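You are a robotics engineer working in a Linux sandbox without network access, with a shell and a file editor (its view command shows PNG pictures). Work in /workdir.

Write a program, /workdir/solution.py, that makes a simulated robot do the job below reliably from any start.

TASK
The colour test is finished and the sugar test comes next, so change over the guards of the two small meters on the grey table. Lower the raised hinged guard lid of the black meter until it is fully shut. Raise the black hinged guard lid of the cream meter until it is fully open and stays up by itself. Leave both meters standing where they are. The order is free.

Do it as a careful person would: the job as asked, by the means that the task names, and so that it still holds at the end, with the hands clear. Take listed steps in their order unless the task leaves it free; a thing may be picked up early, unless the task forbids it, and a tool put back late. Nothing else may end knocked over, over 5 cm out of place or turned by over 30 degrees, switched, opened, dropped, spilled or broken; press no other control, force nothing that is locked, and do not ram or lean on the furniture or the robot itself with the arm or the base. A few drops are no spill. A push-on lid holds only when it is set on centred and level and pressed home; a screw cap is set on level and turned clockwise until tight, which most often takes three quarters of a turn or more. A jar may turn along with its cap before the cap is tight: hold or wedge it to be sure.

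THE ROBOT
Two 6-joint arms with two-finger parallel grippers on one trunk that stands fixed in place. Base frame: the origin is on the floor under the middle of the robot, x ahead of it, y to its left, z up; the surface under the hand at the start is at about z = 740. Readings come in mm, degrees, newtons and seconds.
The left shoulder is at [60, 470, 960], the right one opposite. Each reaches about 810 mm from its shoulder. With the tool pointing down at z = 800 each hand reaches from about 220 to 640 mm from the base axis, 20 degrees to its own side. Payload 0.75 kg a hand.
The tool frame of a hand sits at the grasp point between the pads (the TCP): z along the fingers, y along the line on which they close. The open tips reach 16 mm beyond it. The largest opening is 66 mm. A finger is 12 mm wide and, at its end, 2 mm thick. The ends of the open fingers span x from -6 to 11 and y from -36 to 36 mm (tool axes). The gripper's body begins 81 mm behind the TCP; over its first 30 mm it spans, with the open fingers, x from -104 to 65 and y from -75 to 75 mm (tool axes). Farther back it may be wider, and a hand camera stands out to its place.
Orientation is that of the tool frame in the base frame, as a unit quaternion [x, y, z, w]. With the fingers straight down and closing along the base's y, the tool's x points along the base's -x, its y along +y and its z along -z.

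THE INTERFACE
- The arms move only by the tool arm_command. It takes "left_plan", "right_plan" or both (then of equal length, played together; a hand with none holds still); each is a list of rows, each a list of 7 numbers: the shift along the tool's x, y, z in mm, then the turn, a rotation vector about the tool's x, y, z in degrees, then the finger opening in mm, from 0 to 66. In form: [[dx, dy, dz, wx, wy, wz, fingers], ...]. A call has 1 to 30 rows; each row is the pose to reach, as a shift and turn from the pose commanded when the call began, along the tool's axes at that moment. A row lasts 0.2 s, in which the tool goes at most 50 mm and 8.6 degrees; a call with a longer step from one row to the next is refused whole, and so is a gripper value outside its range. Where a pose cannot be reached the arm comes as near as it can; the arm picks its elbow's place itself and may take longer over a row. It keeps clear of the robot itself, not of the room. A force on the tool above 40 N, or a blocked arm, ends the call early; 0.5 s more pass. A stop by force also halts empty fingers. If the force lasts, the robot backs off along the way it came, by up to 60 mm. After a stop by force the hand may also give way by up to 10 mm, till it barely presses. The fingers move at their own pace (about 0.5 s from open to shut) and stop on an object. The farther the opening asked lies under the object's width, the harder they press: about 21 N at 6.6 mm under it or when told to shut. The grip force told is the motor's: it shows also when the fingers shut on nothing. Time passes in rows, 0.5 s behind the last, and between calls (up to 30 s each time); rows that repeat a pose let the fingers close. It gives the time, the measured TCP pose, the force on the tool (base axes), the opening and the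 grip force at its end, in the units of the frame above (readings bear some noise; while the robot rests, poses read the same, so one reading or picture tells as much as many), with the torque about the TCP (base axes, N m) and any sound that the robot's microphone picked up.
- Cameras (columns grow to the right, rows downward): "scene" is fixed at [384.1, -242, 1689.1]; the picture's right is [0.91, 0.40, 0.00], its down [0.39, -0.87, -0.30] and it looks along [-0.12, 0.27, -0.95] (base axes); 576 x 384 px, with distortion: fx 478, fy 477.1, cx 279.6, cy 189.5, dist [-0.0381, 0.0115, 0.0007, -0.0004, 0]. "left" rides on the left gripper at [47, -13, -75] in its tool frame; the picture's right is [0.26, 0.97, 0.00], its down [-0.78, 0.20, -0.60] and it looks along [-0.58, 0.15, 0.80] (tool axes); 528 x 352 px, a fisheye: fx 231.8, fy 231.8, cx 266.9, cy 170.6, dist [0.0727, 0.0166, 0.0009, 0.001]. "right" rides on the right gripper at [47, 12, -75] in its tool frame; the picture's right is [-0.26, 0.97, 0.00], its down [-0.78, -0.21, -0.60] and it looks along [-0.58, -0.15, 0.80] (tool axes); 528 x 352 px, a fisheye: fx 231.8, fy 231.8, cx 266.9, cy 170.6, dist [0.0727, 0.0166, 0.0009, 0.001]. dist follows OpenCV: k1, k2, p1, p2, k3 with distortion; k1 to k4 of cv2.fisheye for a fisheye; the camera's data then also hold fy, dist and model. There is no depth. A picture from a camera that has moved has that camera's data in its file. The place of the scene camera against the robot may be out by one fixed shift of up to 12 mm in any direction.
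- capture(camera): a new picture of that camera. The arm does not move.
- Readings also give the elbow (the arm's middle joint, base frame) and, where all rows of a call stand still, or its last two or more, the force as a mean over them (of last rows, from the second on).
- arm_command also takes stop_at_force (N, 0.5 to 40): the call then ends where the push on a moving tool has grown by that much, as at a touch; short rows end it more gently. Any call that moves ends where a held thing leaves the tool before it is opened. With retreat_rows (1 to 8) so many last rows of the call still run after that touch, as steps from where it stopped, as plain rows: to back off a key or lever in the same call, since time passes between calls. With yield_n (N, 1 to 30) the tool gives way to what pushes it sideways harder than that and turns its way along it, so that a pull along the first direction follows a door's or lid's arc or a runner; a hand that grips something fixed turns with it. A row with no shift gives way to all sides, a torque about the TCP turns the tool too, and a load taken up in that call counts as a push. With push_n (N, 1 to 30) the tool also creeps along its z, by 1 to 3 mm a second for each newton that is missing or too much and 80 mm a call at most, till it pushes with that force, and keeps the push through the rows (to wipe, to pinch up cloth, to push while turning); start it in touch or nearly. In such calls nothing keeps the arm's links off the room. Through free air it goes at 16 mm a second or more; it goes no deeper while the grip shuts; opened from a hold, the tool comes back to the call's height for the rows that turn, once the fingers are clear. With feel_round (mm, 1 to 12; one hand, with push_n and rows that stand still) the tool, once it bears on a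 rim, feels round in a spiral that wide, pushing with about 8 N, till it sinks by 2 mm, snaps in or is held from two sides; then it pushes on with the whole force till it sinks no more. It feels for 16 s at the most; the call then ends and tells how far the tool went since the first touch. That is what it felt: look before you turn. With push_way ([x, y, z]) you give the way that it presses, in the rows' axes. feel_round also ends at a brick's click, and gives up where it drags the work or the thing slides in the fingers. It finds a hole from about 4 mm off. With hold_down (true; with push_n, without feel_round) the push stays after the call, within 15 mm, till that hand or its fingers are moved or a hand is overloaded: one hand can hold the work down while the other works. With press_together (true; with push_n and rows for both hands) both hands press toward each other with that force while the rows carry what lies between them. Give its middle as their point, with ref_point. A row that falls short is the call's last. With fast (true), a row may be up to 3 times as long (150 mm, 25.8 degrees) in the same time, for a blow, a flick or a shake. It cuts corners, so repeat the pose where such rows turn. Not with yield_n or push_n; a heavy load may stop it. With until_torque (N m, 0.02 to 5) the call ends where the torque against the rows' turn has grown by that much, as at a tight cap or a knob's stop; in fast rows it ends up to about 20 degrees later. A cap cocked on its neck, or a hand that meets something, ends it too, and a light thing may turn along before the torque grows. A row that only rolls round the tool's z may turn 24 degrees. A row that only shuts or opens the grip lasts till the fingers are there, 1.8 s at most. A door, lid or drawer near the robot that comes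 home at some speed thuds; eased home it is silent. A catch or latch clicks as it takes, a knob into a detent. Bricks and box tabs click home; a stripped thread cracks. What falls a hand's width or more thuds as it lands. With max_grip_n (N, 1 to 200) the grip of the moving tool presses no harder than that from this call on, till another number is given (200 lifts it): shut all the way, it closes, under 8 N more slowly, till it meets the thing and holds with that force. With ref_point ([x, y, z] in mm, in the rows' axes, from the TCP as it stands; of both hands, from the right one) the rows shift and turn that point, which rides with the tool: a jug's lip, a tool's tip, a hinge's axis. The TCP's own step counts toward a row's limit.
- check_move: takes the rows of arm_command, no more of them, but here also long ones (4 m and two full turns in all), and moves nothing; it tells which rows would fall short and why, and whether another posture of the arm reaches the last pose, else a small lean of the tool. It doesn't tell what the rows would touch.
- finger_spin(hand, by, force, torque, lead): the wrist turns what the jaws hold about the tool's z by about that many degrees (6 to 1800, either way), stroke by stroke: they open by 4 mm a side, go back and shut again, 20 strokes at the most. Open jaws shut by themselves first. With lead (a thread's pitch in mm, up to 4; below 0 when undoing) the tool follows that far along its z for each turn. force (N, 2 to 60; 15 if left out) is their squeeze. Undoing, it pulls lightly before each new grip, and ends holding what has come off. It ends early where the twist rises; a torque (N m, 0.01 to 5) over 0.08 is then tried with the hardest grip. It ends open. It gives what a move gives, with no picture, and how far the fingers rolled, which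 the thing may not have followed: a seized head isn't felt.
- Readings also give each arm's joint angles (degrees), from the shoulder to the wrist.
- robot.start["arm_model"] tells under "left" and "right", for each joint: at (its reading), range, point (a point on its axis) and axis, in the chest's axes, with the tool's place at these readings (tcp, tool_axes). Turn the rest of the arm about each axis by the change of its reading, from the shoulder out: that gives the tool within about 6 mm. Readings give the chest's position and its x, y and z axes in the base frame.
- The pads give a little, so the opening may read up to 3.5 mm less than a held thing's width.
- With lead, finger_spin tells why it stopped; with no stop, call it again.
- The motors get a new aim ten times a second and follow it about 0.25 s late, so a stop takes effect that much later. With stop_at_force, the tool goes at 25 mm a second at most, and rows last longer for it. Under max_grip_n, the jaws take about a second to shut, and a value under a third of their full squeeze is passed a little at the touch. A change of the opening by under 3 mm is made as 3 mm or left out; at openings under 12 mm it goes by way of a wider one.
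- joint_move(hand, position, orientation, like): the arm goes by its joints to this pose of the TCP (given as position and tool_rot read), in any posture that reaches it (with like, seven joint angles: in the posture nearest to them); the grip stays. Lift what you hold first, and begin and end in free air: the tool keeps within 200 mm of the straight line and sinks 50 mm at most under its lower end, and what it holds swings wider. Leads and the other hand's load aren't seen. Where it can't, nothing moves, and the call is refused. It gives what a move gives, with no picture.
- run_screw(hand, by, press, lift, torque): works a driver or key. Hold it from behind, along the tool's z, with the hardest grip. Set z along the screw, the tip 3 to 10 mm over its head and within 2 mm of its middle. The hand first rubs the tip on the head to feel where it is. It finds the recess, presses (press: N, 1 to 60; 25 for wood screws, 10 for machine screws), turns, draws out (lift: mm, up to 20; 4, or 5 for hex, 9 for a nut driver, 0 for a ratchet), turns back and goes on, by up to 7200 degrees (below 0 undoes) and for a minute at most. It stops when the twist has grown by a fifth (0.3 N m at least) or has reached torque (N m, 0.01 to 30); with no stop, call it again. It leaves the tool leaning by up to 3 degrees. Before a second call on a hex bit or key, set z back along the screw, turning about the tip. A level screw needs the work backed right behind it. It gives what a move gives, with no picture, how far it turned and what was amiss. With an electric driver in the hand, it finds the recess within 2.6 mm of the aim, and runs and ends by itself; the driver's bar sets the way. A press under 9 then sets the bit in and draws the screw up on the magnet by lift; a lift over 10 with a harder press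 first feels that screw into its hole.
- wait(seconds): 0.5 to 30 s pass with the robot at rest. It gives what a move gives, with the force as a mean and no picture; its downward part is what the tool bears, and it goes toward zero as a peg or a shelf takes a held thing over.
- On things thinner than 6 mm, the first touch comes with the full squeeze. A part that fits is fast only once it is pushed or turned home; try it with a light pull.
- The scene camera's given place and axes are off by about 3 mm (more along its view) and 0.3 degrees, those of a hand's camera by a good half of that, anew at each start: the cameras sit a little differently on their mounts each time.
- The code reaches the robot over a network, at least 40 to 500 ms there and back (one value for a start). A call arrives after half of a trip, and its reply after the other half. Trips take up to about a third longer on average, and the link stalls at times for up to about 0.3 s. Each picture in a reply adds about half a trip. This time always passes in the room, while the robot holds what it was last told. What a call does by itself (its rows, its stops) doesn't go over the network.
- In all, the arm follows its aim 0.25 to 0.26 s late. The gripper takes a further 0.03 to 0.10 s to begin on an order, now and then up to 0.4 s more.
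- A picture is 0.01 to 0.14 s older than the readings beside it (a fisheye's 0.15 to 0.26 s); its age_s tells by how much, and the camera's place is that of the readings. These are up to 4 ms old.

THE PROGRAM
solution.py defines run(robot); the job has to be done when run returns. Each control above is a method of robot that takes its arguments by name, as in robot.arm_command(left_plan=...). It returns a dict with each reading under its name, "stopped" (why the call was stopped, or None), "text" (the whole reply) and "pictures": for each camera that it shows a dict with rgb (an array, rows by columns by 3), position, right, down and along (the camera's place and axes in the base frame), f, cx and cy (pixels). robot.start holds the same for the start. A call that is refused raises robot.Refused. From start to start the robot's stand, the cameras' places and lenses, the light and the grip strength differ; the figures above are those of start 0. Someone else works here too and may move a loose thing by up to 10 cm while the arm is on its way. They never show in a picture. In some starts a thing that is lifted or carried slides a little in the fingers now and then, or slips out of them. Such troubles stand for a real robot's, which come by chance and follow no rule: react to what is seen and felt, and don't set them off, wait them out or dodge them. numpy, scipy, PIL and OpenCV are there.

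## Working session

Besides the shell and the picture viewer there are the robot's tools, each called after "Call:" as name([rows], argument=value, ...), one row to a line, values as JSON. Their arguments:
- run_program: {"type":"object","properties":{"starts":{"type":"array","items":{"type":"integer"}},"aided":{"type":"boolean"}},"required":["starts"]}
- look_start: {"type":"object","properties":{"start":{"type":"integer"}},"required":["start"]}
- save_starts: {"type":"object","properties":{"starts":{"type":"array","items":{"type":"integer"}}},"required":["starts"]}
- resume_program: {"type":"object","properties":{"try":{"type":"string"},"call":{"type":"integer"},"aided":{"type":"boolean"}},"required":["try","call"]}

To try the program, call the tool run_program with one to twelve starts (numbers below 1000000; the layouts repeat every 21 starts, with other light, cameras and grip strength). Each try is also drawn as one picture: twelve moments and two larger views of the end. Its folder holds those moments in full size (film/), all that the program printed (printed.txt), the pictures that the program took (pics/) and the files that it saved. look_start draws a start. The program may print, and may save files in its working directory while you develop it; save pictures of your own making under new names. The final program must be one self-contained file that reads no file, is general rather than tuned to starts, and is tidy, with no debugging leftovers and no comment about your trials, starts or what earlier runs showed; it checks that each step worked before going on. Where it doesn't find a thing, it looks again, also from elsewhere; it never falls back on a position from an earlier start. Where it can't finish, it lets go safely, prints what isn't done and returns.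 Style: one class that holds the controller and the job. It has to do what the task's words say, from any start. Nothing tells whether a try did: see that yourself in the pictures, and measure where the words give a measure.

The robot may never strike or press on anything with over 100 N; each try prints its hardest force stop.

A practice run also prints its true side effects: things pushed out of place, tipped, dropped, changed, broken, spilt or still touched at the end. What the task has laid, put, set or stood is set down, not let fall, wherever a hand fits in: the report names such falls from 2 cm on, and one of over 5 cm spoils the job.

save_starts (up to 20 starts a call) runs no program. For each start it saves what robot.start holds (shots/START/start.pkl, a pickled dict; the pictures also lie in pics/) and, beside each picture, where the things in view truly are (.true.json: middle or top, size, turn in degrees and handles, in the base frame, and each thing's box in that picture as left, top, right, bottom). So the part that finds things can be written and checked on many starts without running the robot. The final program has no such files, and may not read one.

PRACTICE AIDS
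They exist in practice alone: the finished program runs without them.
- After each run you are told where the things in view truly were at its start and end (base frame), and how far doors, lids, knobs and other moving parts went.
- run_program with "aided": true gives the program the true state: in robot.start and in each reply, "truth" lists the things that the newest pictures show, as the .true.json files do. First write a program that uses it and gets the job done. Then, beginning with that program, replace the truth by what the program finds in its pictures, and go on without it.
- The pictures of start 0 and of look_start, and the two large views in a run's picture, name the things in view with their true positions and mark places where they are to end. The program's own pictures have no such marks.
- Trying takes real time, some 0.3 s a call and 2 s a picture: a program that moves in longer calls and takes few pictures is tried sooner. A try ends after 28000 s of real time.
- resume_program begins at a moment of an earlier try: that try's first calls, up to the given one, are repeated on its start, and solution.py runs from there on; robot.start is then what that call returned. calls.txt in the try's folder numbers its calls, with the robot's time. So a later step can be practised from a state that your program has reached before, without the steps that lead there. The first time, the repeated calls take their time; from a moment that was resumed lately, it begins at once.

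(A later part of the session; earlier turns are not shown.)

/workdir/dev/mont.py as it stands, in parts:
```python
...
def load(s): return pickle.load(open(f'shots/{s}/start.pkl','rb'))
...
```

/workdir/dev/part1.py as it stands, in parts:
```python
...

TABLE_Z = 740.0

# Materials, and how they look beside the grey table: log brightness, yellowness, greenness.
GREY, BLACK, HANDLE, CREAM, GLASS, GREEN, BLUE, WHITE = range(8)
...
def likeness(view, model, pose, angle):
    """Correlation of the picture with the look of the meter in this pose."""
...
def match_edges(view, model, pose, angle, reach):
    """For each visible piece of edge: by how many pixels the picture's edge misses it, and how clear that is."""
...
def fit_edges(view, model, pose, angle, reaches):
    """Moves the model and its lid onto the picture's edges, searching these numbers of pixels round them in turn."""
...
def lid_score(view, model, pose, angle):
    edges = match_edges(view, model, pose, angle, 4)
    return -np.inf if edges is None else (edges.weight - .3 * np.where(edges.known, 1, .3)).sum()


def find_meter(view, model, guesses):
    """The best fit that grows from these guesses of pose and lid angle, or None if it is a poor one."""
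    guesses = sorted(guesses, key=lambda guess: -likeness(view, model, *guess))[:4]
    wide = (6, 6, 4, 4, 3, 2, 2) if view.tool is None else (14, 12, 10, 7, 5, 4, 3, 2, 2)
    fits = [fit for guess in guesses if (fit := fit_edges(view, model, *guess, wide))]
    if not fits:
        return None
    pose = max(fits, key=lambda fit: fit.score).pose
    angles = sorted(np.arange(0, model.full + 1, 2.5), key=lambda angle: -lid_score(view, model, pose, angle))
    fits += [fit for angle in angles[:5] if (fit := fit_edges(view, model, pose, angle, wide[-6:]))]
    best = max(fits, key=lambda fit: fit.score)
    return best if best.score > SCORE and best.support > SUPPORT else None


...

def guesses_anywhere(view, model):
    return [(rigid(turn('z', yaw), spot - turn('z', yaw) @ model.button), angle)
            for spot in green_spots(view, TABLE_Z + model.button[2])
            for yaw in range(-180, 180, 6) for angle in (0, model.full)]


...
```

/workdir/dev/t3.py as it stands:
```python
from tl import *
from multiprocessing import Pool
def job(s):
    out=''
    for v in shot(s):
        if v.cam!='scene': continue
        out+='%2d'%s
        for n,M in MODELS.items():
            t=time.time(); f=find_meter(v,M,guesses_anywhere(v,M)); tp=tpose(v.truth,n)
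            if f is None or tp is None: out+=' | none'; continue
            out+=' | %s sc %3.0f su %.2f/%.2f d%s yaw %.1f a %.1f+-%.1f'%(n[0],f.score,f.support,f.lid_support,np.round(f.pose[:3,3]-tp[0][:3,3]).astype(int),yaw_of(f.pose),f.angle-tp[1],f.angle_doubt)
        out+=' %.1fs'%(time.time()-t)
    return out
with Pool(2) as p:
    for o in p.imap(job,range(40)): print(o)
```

View /workdir/start0/pics/000_scene.png

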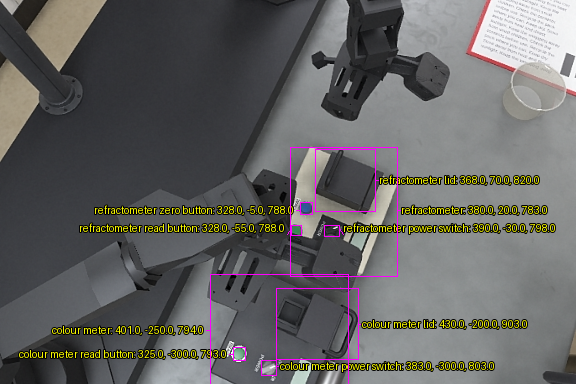

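```bash
cd /workdir; ls runs/004_start0 runs/004_start0/film | head -60; cat runs/004_start0/printed.txt | cut -c1-220 | head -70; python -c "
import pickle
s=pickle.load(open('shots/0/start.pkl','rb'))
print(s.keys())
print(s['arm_model'])
print({k:v for k,v in s['pictures']['left'].items() if k!='rgb'})
"; cat shots/0/pics/000_scene.true.json
```

```text
runs/004_start0:
calls.txt
film
film.png
log.pkl
pics
printed.txt
solution.py

runs/004_start0/film:
00_0s.png
01_6s.png
02_17s.png
03_28s.png
04_38s.png
05_50s.png
06_56s.png
07_68s.png
08_79s.png
09_91s.png
10_107s.png
11_108s.png
right goto [ 300 -450 1080] err [ 2.7 -1.4 -2.7] [ 0.7  0.8 -0. ] F [13.6, 1.5, 8.9] J [3.8, -21.2, 0.0, 108.2, 0.8, 93.9, 48.8] None []
left goto [ 300  300 1050] err [ 2.1 -3.2 -3.2] [-0.   0.5 -0. ] F [11.9, -9.2, 3.1] J [35.3, -11.3, 0.0, 105.0, 0.4, 86.6, -9.8] None []
left goto [324.2 116.5 957.3] err [-1.3  4.   9.5] [-0.5 -1.   0.2] F [-3.4, 2.7, 3.5] J [51.1, 0.7, 0.0, 112.7, 7.0, 37.2, -46.7] None []
left goto [338.3  91.1 904.8] err [-2.3  3.9 -4.3] [ 0.5  0.5 -0.1] F [-7.9, 11.9, 2.1] J [51.6, 12.1, 0.0, 111.1, 9.6, 29.2, -49.0] None []
left goto [338.3  91.1 904.8] err [ 1.2 -0.6  0.2] [-0.1 -0.1 -0.1] F [-7.6, 12.0, 0.7] J [51.8, 12.3, 0.0, 110.1, 9.2, 29.2, -48.6] None []
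left goto [343.   82.7 887.3] err [-1.   0.5  0.9] [ 0.2  0.1 -0.1] F [-7.1, 11.8, 1.6] J [52.2, 15.3, 0.0, 109.3, 9.0, 27.3, -48.2] None []
left goto [343.   82.7 887.3] err [ 0.2 -0.9  0.6] [ 0.  -0.1 -0.1] F [-7.9, 11.6, 1.7] J [52.2, 15.6, 0.0, 108.9, 9.0, 27.2, -48.2] None []
left goto [348.8  72.1 865.4] err [0.7 0.3 0. ] [-0.1  0.1  0.2] F [-8.9, 11.7, 4.3] J [52.2, 19.8, 0.0, 107.6, 10.4, 24.4, -49.3] None []
left goto [349.5  70.8 862.8] err [-0.5 -0.3 -0.5] [-0.   0.   0.1] F [-7.5, 11.8, 3.5] J [52.4, 20.3, 0.0, 107.4, 10.4, 24.0, -49.3] None []
    truth [('refractometer lid', -0.0, [368.0, 70.0, 820.0], None), ('refractometer', None, [380.0, 20.0, 783.0], -90.0)]
grip 7.6 20.9 [349.4, 69.8, 861.3] [-10.4, 14.0, 2.6]
    truth [('refractometer lid', 2.1, [368.0, 70.0, 822.0], None), ('refractometer', None, [380.0, 20.0, 783.0], -90.0)]
arc 22.0 meas ang 19.8 rad -1.2 y 0.0 [-9.7, 10.4, -4.5] 7.0 None 
    truth [('refractometer lid', 22.8, [370.0, 70.0, 843.0], None), ('refractometer', None, [380.0, 20.0, 783.0], -90.0)]
arc 44.0 meas ang 40.7 rad -3.8 y 0.5 [-14.3, 15.1, -4.0] 6.8 None 
    truth [('refractometer lid', 43.9, [379.0, 70.0, 862.0], None), ('refractometer', None, [380.0, 20.0, 783.0], -90.0)]
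arc 66.0 meas ang 62.6 rad -5.7 y 0.7 [-19.0, 16.3, -5.8] 6.4 None 
    truth [('refractometer lid', 64.8, [395.0, 70.0, 877.0], None), ('refractometer', None, [380.0, 20.0, 783.0], -90.0)]
arc 88.0 meas ang 87.1 rad -6.7 y 0.6 [-23.4, 17.8, -4.8] 6.4 None 
    truth [('refractometer lid', 87.9, [417.0, 70.0, 885.0], None), ('refractometer', None, [380.0, 20.0, 783.0], -90.0)]
arc 110.0 meas ang 110.4 rad -5.6 y -1.0 [-28.2, 18.3, -2.2] 6.2 None 
    truth [('refractometer lid', 108.7, [440.0, 69.0, 884.0], None), ('refractometer', None, [381.0, 20.0, 783.0], -91.0)]
arc 116 meas ang 114.5 rad -2.6 y -3.3 [-30.8, 20.1, -0.3] 6.4 None 
    truth [('refractometer lid', 110.0, [446.0, 68.0, 884.0], None), ('refractometer', None, [384.0, 20.0, 783.0], -92.0)]
arc 122 meas ang 117.0 rad 1.0 y -5.3 [-31.8, 21.5, 3.9] 6.4 None 
    truth [('refractometer lid', 110.0, [451.0, 67.0, 884.0], None), ('refractometer', None, [388.0, 22.0, 783.0], -94.0)]
open [491.2, 64.6, 880.2] [-8.0, 4.8, -1.8]
    truth [('refractometer lid', 103.7, [444.0, 68.0, 885.0], None), ('refractometer', None, [388.0, 22.0, 783.0], -94.0)]
left goto [495.2  95.4 940. ] err [  2.6   1.  -28.2] [1.1 2.  1.6] F [17.1, -11.2, -3.6] J [31.3, 47.8, 0.0, 47.7, 27.6, 83.0, -56.9] None []
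    truth [('refractometer lid', 102.9, [444.0, 70.0, 885.0], None), ('refractometer', None, [389.0, 23.0, 783.0], -93.0)]
left goto [466.6 120.7 993.2] err [ 0.6 -1.   2.3] [-0.1 -0.3  0.8] F [23.2, -15.2, 2.4] J [30.9, 33.8, 0.0, 56.9, 27.3, 85.6, -57.0] None []
    truth [('refractometer lid', 98.5, [440.0, 70.0, 886.0], None), ('refractometer', None, [389.0, 23.0, 783.0], -93.0)]
left goto [406. 170. 947.] err [1.1 3.9 4.1] [ 0.2  0.  -0.7] F [17.7, -9.7, 0.9] J [37.0, 17.3, 0.0, 88.3, 8.4, 68.7, -56.3] None []
    truth [('refractometer lid', 98.5, [440.0, 70.0, 886.0], None), ('refractometer', None, [389.0, 23.0, 783.0], -93.0)]
left goto [406. 170. 887.] err [ 0.4 -2.4 17. ] [-1.  -1.9  0.1] F [3.6, -3.9, 7.1] J [36.0, 18.3, 0.0, 97.5, 14.6, 54.1, -61.6] None []
    truth [('refractometer lid', 98.5, [440.0, 70.0, 886.0], None), ('refractometer', None, [389.0, 23.0, 783.0], -93.0)]
left goto [ 406.  170. 1027.] err [-1.2  1.9 -3.4] [-0.2  0.2  0.4] F [-14.4, 12.4, -9.3] J [40.7, 19.4, 0.0, 70.5, 0.3, 90.1, -48.9] None []
    truth [('refractometer lid', 98.5, [440.0, 70.0, 886.0], None), ('refractometer', None, [389.0, 23.0, 783.0], -93.0)]
left goto [ 300  300 1080] err [ 4.4 -5.  -3.7] [ 0.7  0.5 -0.7] F [11.5, -8.9, 5.2] J [35.8, -10.6, 0.0, 98.7, -0.2, 92.7, -10.0] None []
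right goto [ 501.8 -246.5  993. ] err [-1.9 -3.5  2.4] [-0.8 -0.2 -0. ] F [-17.8, -5.7, -4.3] J [16.0, 29.8, 0.0, 63.7, 26.9, 91.7, 108.5] None []
right goto [ 489.4 -221.1  940.1] err [4.3 3.2 3.3] [ 0.3 -0.6  0. ] F [4.8, 0.6, 5.8] J [19.4, 31.7, 0.0, 70.6, 28.4, 81.6, 106.9] None []
right goto [ 489.4 -221.1  940.1] err [-0.1  1.6 -3.5] [ 0.1  0.4 -0.2] F [15.2, 4.1, 8.0] J [19.4, 31.7, 0.0, 72.0, 28.4, 81.2, 106.8] None []
right goto [ 485.2 -212.7  922.5] err [ 0.4 -0.9  4.6] [ 0.1 -0.2  0.1] F [4.8, 1.1, 6.4] J [20.2, 31.7, 0.0, 73.8, 28.5, 78.9, 106.2] None []
right goto [ 485.2 -212.7  922.5] err [-0.4  0.3  0.4] [-0.1 -0.3 -0.1] F [4.4, 1.7, 7.0] J [20.4, 31.7, 0.0, 74.6, 28.5, 78.0, 106.1] None []
right goto [ 480.  -202.1  900.4] err [ 0.7 -0.6  0.1] [-0.1 -0.1 -0.1] F [3.1, 0.4, 6.5] J [21.6, 33.2, 0.0, 76.5, 29.0, 74.6, 105.6] None []
right goto [ 479.4 -200.8  897.8] err [-0.2  0.  -0.4] [ 0.2 -0.2  0.3] F [4.8, 0.3, 5.6] J [21.8, 33.4, 0.0, 76.9, 29.4, 74.2, 105.0] None []
    truth [('colour meter lid', 108.8, [424.0, -200.0, 904.0], None), ('colour meter', None, [401.0, -250.0, 794.0], -90.0)]
grip 6.8 20.7 [479.0, -200.8, 895.8] [1.2, -1.2, 5.3]
    truth [('colour meter lid', 114.4, [429.0, -200.0, 903.0], None), ('colour meter', None, [401.0, -250.0, 794.0], -90.0)]
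arc 92.0 meas ang 95.8 rad -2.7 y -0.9 [21.7, 8.2, 5.5] 6.4 None 
    truth [('colour meter lid', 93.9, [410.0, -200.0, 903.0], None), ('colour meter', None, [401.0, -250.0, 794.0], -90.0)]
arc 69.0 meas ang 70.4 rad -5.5 y -1.1 [16.6, 5.9, 4.3] 6.2 None 
    truth [('colour meter lid', 68.9, [389.0, -200.0, 893.0], None), ('colour meter', None, [401.0, -250.0, 794.0], -90.0)]
arc 46.0 meas ang 44.0 rad -7.9 y -1.5 [14.7, 6.5, 0.2] 6.0 None 
    truth [('colour meter lid', 44.2, [374.0, -200.0, 876.0], None), ('colour meter', None, [401.0, -250.0, 794.0], -90.0)]
arc 23.0 meas ang 16.9 rad -8.9 y -2.5 [16.7, 7.8, -5.3] 5.4 None 
    truth [('colour meter lid', 20.6, [367.0, -200.0, 855.0], None), ('colour meter', None, [401.0, -250.0, 794.0], -90.0)]
arc 0.0 meas ang -7.0 rad -5.1 y -4.1 [18.3, 8.4, -6.1] 5.0 None 
    truth [('colour meter lid', 0.1, [365.0, -200.0, 836.0], None), ('colour meter', None, [399.0, -249.0, 794.0], -88.0)]
arc -6 meas ang -7.5 rad -5.5 y -4.2 [14.8, 1.2, 1.7] 4.8 None 
    truth [('colour meter lid', -0.0, [365.0, -200.0, 836.0], None), ('colour meter', None, [398.0, -249.0, 794.0], -88.0)]
arc -12 meas ang -7.7 rad -6.2 y -4.2 [12.5, -2.7, 9.9] 4.8 None 
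    truth [('colour meter lid', -0.0, [365.0, -200.0, 836.0], None), ('colour meter', None, [398.0, -249.0, 794.0], -88.0)]
open [354.0, -201.7, 872.2] [11.1, 2.8, 6.6]
    truth [('colour meter lid', -0.0, [365.0, -200.0, 836.0], None), ('colour meter', None, [398.0, -249.0, 794.0], -88.0)]
right goto [ 340.7 -225.4  935.7] err [ -8.7  -0.7 -16.1] [-1.3  2.3  0.9] F [0.3, 1.7, -10.7] J [34.9, -4.7, 0.0, 128.3, 22.8, 35.0, 104.7] None []
    truth [('colour meter lid', -0.0, [360.0, -200.0, 836.0], None), ('colour meter', None, [395.0, -248.0, 794.0], -86.0)]
right goto [ 286.6 -250.7  988.2] err [3.6 2.7 5.5] [ 0.4 -1.  -0.2] F [11.7, 7.4, 0.0] J [37.2, -22.4, 0.0, 130.4, 15.5, 45.2, 115.4] None []
    truth [('colour meter lid', -0.0, [360.0, -200.0, 836.0], None), ('colour meter', None, [395.0, -248.0, 794.0], -86.0)]
right goto [ 401. -100.  970.] err [-3.8 -3.   6.2] [ 0.6 -0.2  0. ] F [-16.4, -21.1, -7.2] J [49.9, 35.5, 0.0, 53.9, -6.2, 97.7, 139.4] None []
dict_keys(['stopped', 'text', 't', 'left_position', 'left_tool_rot', 'left_force', 'left_ft_torque', 'left_gripper_width', 'left_finger_force', 'left_joint angles', 'left_elbow', 'right_position', 'right_tool_rot', 'right_force', 'right_ft_torque', 'right_gripper_width', 'right_finger_force', 'right_joint angles', 'right_elbow', 'chest position', 'chest axes', 'pictures', 'arm_model'])
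{'left': {'at': [52.06, 17.56, 0.0, 72.19, 0.01, 90.95, 51.99], 'range': [[-175.0, 175.0], [-104.0, 70.0], [0.0, 0.0], [2.0, 178.0], [-175.0, 175.0], [-105.0, 126.0], [-175.0, 175.0]], 'point': [[60.0, 470.0, -48.0], [60.0, 470.0, 0.0], [60.0, 470.0, 0.0], [150.6, 353.9, 268.1], [273.5, 196.1, 269.0], [335.0, 117.3, 269.4], [334.2, 118.3, 164.7]], 'axis': [[0.0, 0.0, -1.0], [0.7886, 0.6149, 0.0], [0.0, 0.0, 0.0], [0.7886, 0.6149, 0.0], [-0.6149, 0.7886, -0.0045], [0.7886, 0.6149, -0.0001], [0.0075, -0.0094, 0.9999]], 'slides': [False, False, False, False, False, False, False], 'tcp': [333.6, 119.2, 69.7], 'tool_axes': [[-1.0, 0.0003, 0.0067], [0.0004, 1.0, 0.0094], [-0.0067, 0.0094, -0.9999]]}, 'right': {'at': [50.26, 7.85, 0.0, 73.67, -0.03, 99.12, 50.09], 'range': [[-175.0, 175.0], [-104.0, 70.0], [0.0, 0.0], [2.0, 178.0], [-175.0, 175.0], [-105.0, 126.0], [-175.0, 175.0]], 'point': [[60.0, -470.0, -48.1], [60.0, -470.0, 0.0], [60.0, -470.0, 0.0], [123.9, -393.1, 289.1], [250.4, -241.0, 318.6], [313.6, -164.9, 333.3], [312.9, -165.9, 228.6]], 'axis': [[0.0, 0.0, 1.0], [-0.769, 0.6393, 0.0], [0.0, 0.0, 0.0], [-0.769, 0.6393, 0.0], [0.6323, 0.7606, 0.1475], [-0.7689, 0.6393, -0.0005], [-0.0067, -0.0089, -0.9999]], 'slides': [False, False, False, False, False, False, False], 'tcp': [312.3, -166.7, 133.6], 'tool_axes': [[-1.0, -0.002, 0.0059], [-0.0021, 1.0, -0.0089], [-0.0059, -0.0089, -0.9999]]}}
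{'position': array([ 287.2,  106.1, 1105. ]), 'right': array([-0.2546,  0.967 ,  0.0113]), 'down': array([0.7804, 0.1986, 0.5929]), 'along': array([ 0.5711,  0.1598, -0.8051]), 'f': 231.8, 'cx': 266.9, 'cy': 170.6, 'fy': 231.8, 'dist': array([0.0727, 0.0166, 0.0009, 0.001 ]), 'model': 'fisheye', 'age_s': 0.229}
{"time_s": 0.0, "things": [{"name": "colour meter lid", "centre": [430.0, -200.0, 903.0], "handles": [[479.0, -200.0, 896.0]], "moves": "turns", "axis": [0.0, 1.0, 0.0], "pivot": [421.0, -200.0, 850.0], "now": 115.0, "shut_open": [0.0, 115.0], "box": [276, 288, 358, 359]}, {"name": "refractometer lid", "centre": [368.0, 70.0, 820.0], "handles": [[350.0, 70.0, 861.0]], "moves": "turns", "axis": [0.0, 1.0, 0.0], "pivot": [426.0, 70.0, 827.0], "now": -0.0, "shut_open": [0.0, 110.0], "box": [315, 149, 375, 211]}, {"name": "refractometer zero button", "centre": [328.0, -5.0, 788.0], "handles": [[328.0, -5.0, 793.0]], "moves": "slides", "axis": [0.0, 0.0, -1.0], "now": -0.0, "shut_open": [0.0, 4.0], "box": [300, 202, 312, 214]}, {"name": "refractometer power switch", "centre": [390.0, -30.0, 798.0], "handles": [[390.0, -30.0, 803.0]], "moves": "turns", "axis": [0.0, 0.0, -1.0], "pivot": [390.0, -30.0, 785.0], "now": 0.0, "shut_open": [0.0, 90.0], "box": [324, 225, 339, 236]}, {"name": "refractometer", "centre": [380.0, 20.0, 783.0], "size": [200.0, 190.0, 85.0], "yaw": -90.0, "tilt": 0, "foot_top_z": [740.0, 825.0], "box": [290, 147, 397, 276]}, {"name": "refractometer read button", "centre": [328.0, -55.0, 788.0], "handles": [[328.0, -55.0, 793.0]], "moves": "slides", "axis": [0.0, 0.0, -1.0], "now": -0.0, "shut_open": [0.0, 4.0], "box": [291, 225, 301, 235]}, {"name": "colour meter power switch", "centre": [383.0, -300.0, 803.0], "handles": [[383.0, -300.0, 808.0]], "moves":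 "turns", "axis": [0.0, 0.0, -1.0], "pivot": [383.0, -300.0, 790.0], "now": 0.0, "shut_open": [0.0, 90.0], "box": [261, 360, 276, 375]}, {"name": "colour meter read button", "centre": [325.0, -300.0, 793.0], "handles": [[325.0, -300.0, 798.0]], "moves": "slides", "axis": [0.0, 0.0, -1.0], "now": -0.0, "shut_open": [0.0, 4.0], "box": [233, 347, 245, 360]}, {"name": "colour meter", "centre": [401.0, -250.0, 794.0], "size": [200.0, 222.0, 108.0], "yaw": -90.0, "tilt": 0, "foot_top_z": [740.0, 848.0], "box": [210, 274, 348, 390]}]}
```

View /workdir/runs/004_start0/film.png

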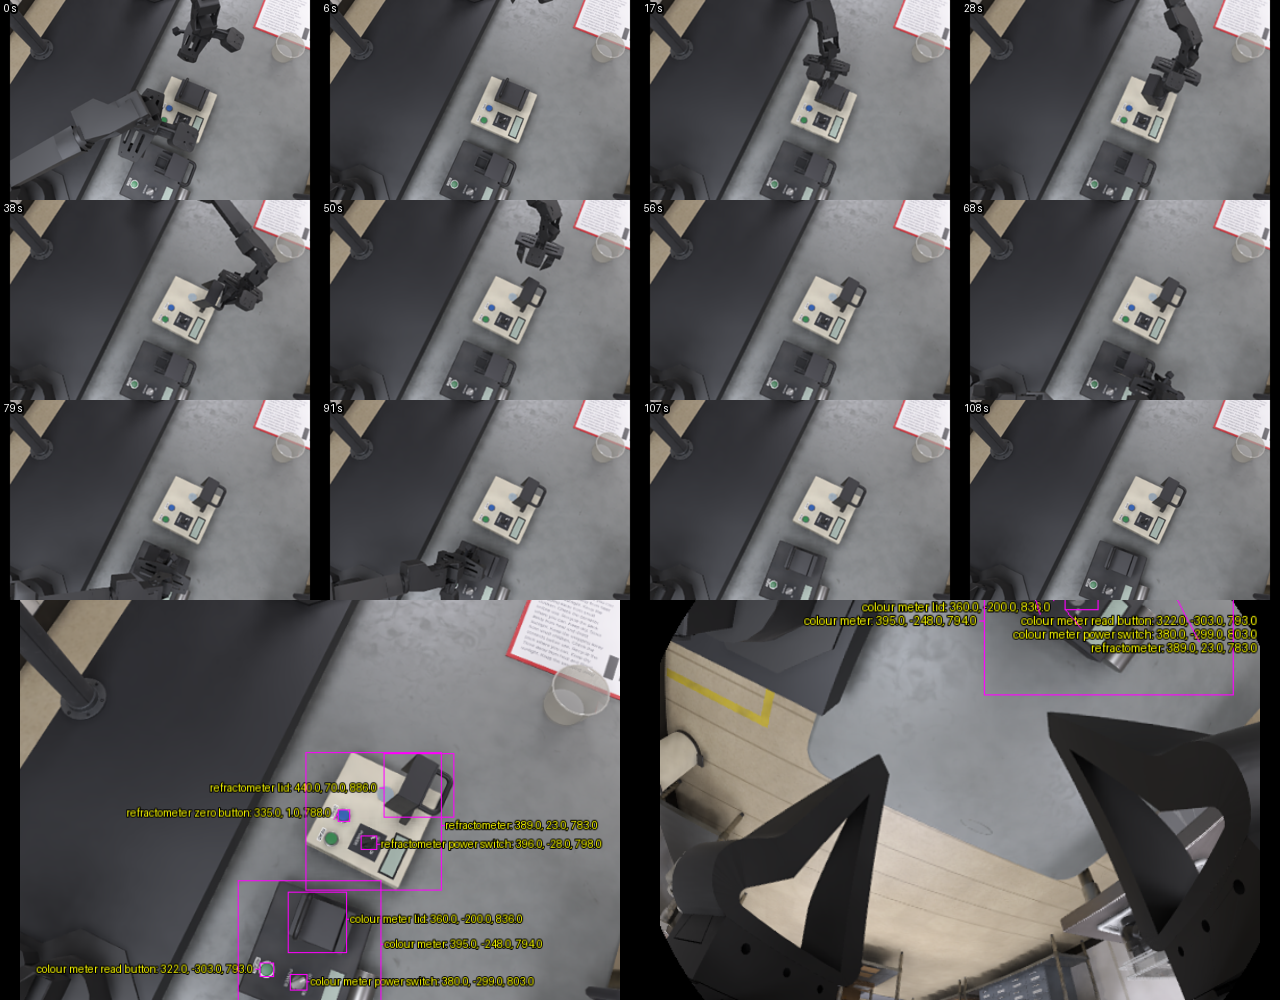

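```bash
cd /workdir; python - <<'E'
s=open('dev/part1.py').read()
old=s[s.index("def find_meter("):s.index("def guesses_anywhere")]
new='''def outline_score(view, model, pose, angle):
    edges = match_edges(view, model, pose, angle, 4 if view.tool is None else 8)
    return 0.0 if edges is None else (edges.weight[edges.known] - .5).sum() / np.sqrt(max(edges.known.sum(), 1))


def find_meter(view, model, guesses, angles):
    """The best fit that grows from these guesses of pose and lid angle, or None if it is a poor one."""
    ranked = sorted(((likeness(view, model, *guess), guess) for guess in guesses), key=lambda pair: -pair[0])[:60]
    ranked.sort(key=lambda pair: -pair[0] - .15 * outline_score(view, model, *pair[1]))
    wide = (6, 6, 4, 4, 3, 2, 2) if view.tool is None else (14, 12, 10, 7, 5, 4, 3, 2, 2)
    fits = [fit for _, guess in ranked[:4] if (fit := fit_edges(view, model, *guess, wide))]
    if not fits:
        return None
    pose = max(fits, key=lambda fit: fit.score).pose
    angles = sorted(angles, key=lambda angle: -lid_score(view, model, pose, angle))
    fits += [fit for angle in angles[:5] if (fit := fit_edges(view, model, pose, angle, wide[-6:]))]
    best = max(fits, key=lambda fit: fit.score)
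    return best if best.score > MIN_SCORE and best.support > MIN_SUPPORT else None


'''
s=s.replace(old,new)
s=s.replace("TABLE_Z = 740.0\n","TABLE_Z = 740.0\nMIN_SCORE, MIN_SUPPORT = 12, .45  # a fit counts if so many of its edges, and such a share, lie on the picture's\n")
open('dev/part1.py','w').write(s)
t=open('dev/t3.py').read().replace("guesses_anywhere(v,M))","guesses_anywhere(v,M),np.arange(0,M.full+1,2.5))").replace("def job(s):","part1.MIN_SCORE,part1.MIN_SUPPORT=-100,0\ndef job(s):")
open('dev/t3.py','w').write(t)
E
python dev/t3.py; python - <<'E'
import pickle,numpy as np
S=[pickle.load(open(f'/workdir/shots/{i}/start.pkl','rb')) for i in range(40)]
for h in ['left','right']:
    P=np.array([s[h+'_position'] for s in S]); print(h,P.min(0),P.max(0)); Q=np.abs(np.array([s[h+'_tool_rot'] for s in S])); print(Q.min(0),Q.max(0))
print({str(np.round(s['chest axes'],2).tolist()) for s in S},{str(np.round(s['chest position']).tolist()) for s in S})
print({str(np.round(s['arm_model']['left']['point'][1]).tolist()) for s in S})
E
```

```text
 0 | r sc  54 su 0.71/0.83 d[4 5 6] yaw 0.0 a 1.6+-1.3 | c sc  27 su 0.70/0.83 d[4 5 4] yaw -0.6 a -1.3+-1.0 1.7s
 1 | r sc  77 su 0.84/0.78 d[-2 -2  5] yaw 0.0 a 10.4+-1.6 | c sc  44 su 0.77/0.87 d[-1 -3  0] yaw 0.3 a -1.0+-1.1 1.1s
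 2 | r sc  80 su 0.87/0.78 d[ 7 -1  2] yaw -0.0 a -1.1+-1.1 | c sc  -5 su 0.24/0.45 d[-32 121   0] yaw -122.9 a -0.4+-1.6 1.0s
 3 | r sc  75 su 0.79/0.67 d[ 5 -3  8] yaw -0.2 a -2.3+-2.1 | c sc  16 su 0.47/0.77 d[ 4 -3  8] yaw -0.3 a -0.2+-1.2 1.5s
 4 | r sc  80 su 0.86/0.76 d[-3 10  9] yaw -0.1 a -0.8+-2.0 | c sc  43 su 0.76/0.88 d[-5  9  2] yaw -0.1 a -0.4+-1.1 1.1s
 5 | r sc  77 su 0.85/0.75 d[-1  5  0] yaw -0.3 a 9.7+-2.0 | c sc  46 su 0.78/0.83 d[-1  5 -3] yaw 0.1 a -0.8+-1.2 1.1s
 6 | r sc  80 su 0.87/0.72 d[-1  8  7] yaw 0.2 a -0.2+-2.1 | c sc  -8 su 0.22/0.21 d[-18 268   1] yaw 19.0 a -82.5+-2.0 0.9s
 7 | r sc  74 su 0.87/0.83 d[7 3 1] yaw -0.4 a -1.8+-2.4 | c sc  40 su 0.72/0.55 d[6 1 1] yaw -0.4 a 14.1+-2.3 1.2s
 8 | r sc  81 su 0.86/0.73 d[ 5  0 10] yaw -0.3 a -1.1+-1.8 | c sc  34 su 0.63/0.83 d[3 0 6] yaw -0.2 a -0.4+-1.0 1.1s
 9 | r sc  76 su 0.86/0.82 d[6 7 0] yaw 0.2 a 1.1+-1.1 | c sc  29 su 0.72/0.73 d[7 8 1] yaw -0.0 a -1.1+-0.9 1.5s
10 | r sc  77 su 0.80/0.74 d[-2 -2  7] yaw -0.1 a 0.5+-1.5 | c sc  37 su 0.73/0.97 d[-2 -2  7] yaw 0.1 a -0.7+-1.2 1.6s
11 | r sc  80 su 0.91/0.85 d[6 4 6] yaw -0.1 a -0.6+-2.1 | c sc  43 su 0.77/0.68 d[5 3 3] yaw -0.1 a -0.6+-1.2 1.3s
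12 | r sc  78 su 0.84/0.64 d[ 6 -1  3] yaw 0.3 a -0.9+-2.1 | c sc  -8 su 0.21/0.37 d[ 15 151   0] yaw -78.8 a -90.7+-1.9 0.9s
13 | r sc  76 su 0.80/0.58 d[-5 -3  8] yaw -0.2 a -1.9+-2.2 | c sc  34 su 0.66/0.87 d[-6 -3  4] yaw -0.2 a -0.4+-1.1 1.3s
14 | r sc  77 su 0.87/0.72 d[1 0 6] yaw -0.2 a 2.8+-1.5 | c sc  24 su 0.55/0.89 d[2 0 4] yaw -0.4 a -1.0+-1.2 1.7s
15 | r sc -20 su 0.15/0.27 d[ -35 -221    0] yaw 25.9 a 109.2+-1.7 | c sc  51 su 0.79/0.86 d[ 7  3 10] yaw 0.2 a -1.2+-1.1 1.6s
16 | r sc  74 su 0.80/0.62 d[ 0 -2  8] yaw -0.1 a 1.6+-1.7 | c sc  -5 su 0.24/0.28 d[ -8 255   0] yaw 11.5 a -35.1+-1.8 0.9s
17 | r sc  49 su 0.62/0.67 d[-5 -3  6] yaw -0.3 a 11.3+-1.5 | c sc  41 su 0.72/0.89 d[-6 -2  5] yaw -0.1 a -0.4+-1.1 1.1s
18 | r sc  74 su 0.75/0.59 d[-4 -8  9] yaw -0.1 a -0.9+-4.1 | c sc   5 su 0.36/0.43 d[-3 15  1] yaw 90.3 a -89.9+-2.4 1.1s
19 | r sc  84 su 0.86/0.83 d[-4 -3  2] yaw -0.4 a 8.2+-1.6 | c sc  33 su 0.63/0.93 d[-5 -2  2] yaw -0.2 a -0.7+-1.0 1.0s
20 | r sc  83 su 0.85/0.73 d[-2 -7 10] yaw 0.1 a 6.0+-1.5 | c sc  38 su 0.72/0.87 d[ 0 -6  8] yaw 0.4 a 0.1+-1.1 1.0s
21 | r sc  86 su 0.87/0.75 d[ 6 -3  7] yaw -0.1 a 6.0+-1.5 | c sc  -7 su 0.22/0.23 d[-12 258  -4] yaw 19.3 a 2.4+-1.6 0.9s
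22 | r sc  79 su 0.86/0.64 d[-7  0  4] yaw 0.0 a 7.6+-1.5 | none 1.3s
23 | r sc  65 su 0.76/0.67 d[ 5 -7  6] yaw 0.0 a 1.6+-1.6 | c sc  38 su 0.72/0.88 d[ 5 -7  4] yaw 0.2 a -1.0+-1.1 1.0s
24 | r sc  77 su 0.84/0.73 d[7 7 3] yaw 0.1 a -0.2+-2.5 | c sc  -4 su 0.26/0.25 d[ -8 266  -1] yaw 17.4 a -7.5+-2.2 1.6s
25 | r sc  82 su 0.91/0.90 d[4 1 1] yaw 0.3 a 1.2+-1.1 | c sc  33 su 0.80/0.87 d[5 1 4] yaw 0.0 a -0.6+-0.9 1.5s
26 | r sc  82 su 0.81/0.72 d[-5  9  9] yaw -0.3 a 6.8+-1.3 | c sc  40 su 0.69/0.66 d[-7  8  0] yaw -0.1 a -6.7+-1.4 1.1s
27 | r sc  41 su 0.56/0.63 d[-1 -3  4] yaw -0.0 a 10.8+-1.7 | c sc  43 su 0.72/0.98 d[ 0 -3  2] yaw 0.3 a -0.5+-0.9 1.2s
28 | r sc  74 su 0.86/0.84 d[ -7 -10   2] yaw 0.0 a -1.1+-2.3 | none 1.7s
29 | r sc  71 su 0.79/0.78 d[ -2 -14   8] yaw 0.2 a 4.8+-1.3 | c sc  -1 su 0.29/0.34 d[  -9 -116    1] yaw 161.4 a -2.8+-1.3 1.2s
30 | r sc  77 su 0.84/0.65 d[  1 -11   7] yaw -0.2 a 6.1+-1.8 | c sc  26 su 0.58/0.81 d[  1 -11   5] yaw 0.2 a -0.1+-1.5 1.8s
31 | r sc  80 su 0.81/0.77 d[ -9 -10   8] yaw 0.1 a 3.5+-1.5 | c sc  32 su 0.62/0.67 d[ -8 -11   4] yaw 0.4 a -9.4+-1.7 1.4s
32 | r sc  78 su 0.86/0.70 d[-4 -1  4] yaw -0.1 a 3.2+-1.8 | c sc  38 su 0.71/0.92 d[-4  0  5] yaw 0.1 a -0.3+-1.2 1.7s
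33 | r sc  85 su 0.88/0.79 d[ 8 -1  9] yaw -0.2 a 8.8+-1.9 | c sc  33 su 0.65/0.67 d[ 8 -1  7] yaw 0.0 a -4.5+-1.3 1.2s
34 | r sc  68 su 0.76/0.61 d[-4 12  3] yaw -0.2 a -2.2+-2.0 | c sc  27 su 0.55/0.92 d[-4 11  6] yaw 0.1 a -0.6+-1.3 1.5s
35 | r sc  72 su 0.77/0.58 d[-7 -2  9] yaw -0.1 a -1.9+-2.9 | c sc  -4 su 0.26/0.38 d[-4 39 -3] yaw 88.4 a -115.5+-5.1 1.5s
36 | r sc  73 su 0.79/0.49 d[-1 -5  5] yaw -0.1 a -0.4+-2.6 | c sc -10 su 0.20/0.50 d[  1 139   0] yaw -91.4 a -113.7+-1.4 1.0s
37 | r sc  82 su 0.87/0.80 d[-2 -4  4] yaw 0.3 a -1.5+-2.6 | c sc  30 su 0.65/0.60 d[-2 -5 -1] yaw 0.4 a -0.7+-1.3 1.8s
38 | r sc -15 su 0.19/0.27 d[-108 -404    1] yaw -179.8 a 99.3+-2.0 | c sc  13 su 0.43/0.65 d[ 5 -7  2] yaw 3.2 a -4.5+-1.7 1.0s
39 | r sc  76 su 0.81/0.70 d[-5  6 12] yaw -0.4 a -1.2+-4.2 | c sc  36 su 0.68/0.78 d[-8  3  1] yaw 0.0 a -1.6+-1.8 1.1s
left [ 262.1   58.1 1028.4] [ 349.7  159.1 1099.4]
[0.    1.    0.003 0.002] [0.001 1.    0.006 0.004]
right [ 263.4 -727.5 1016.1] [ 418.4 -105.5 1123.2]
[0.    1.    0.003 0.002] [0.003 1.    0.012 0.013]
{'[[1.0, 0.0, 0.0], [0.0, 1.0, 0.0], [0.0, 0.0, 1.0]]'} {'[0.0, 0.0, 960.0]', '[-0.0, -0.0, 960.0]', '[-0.0, 0.0, 960.0]', '[0.0, -0.0, 960.0]'}
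{'[60.0, 470.0, 0.0]'}
```

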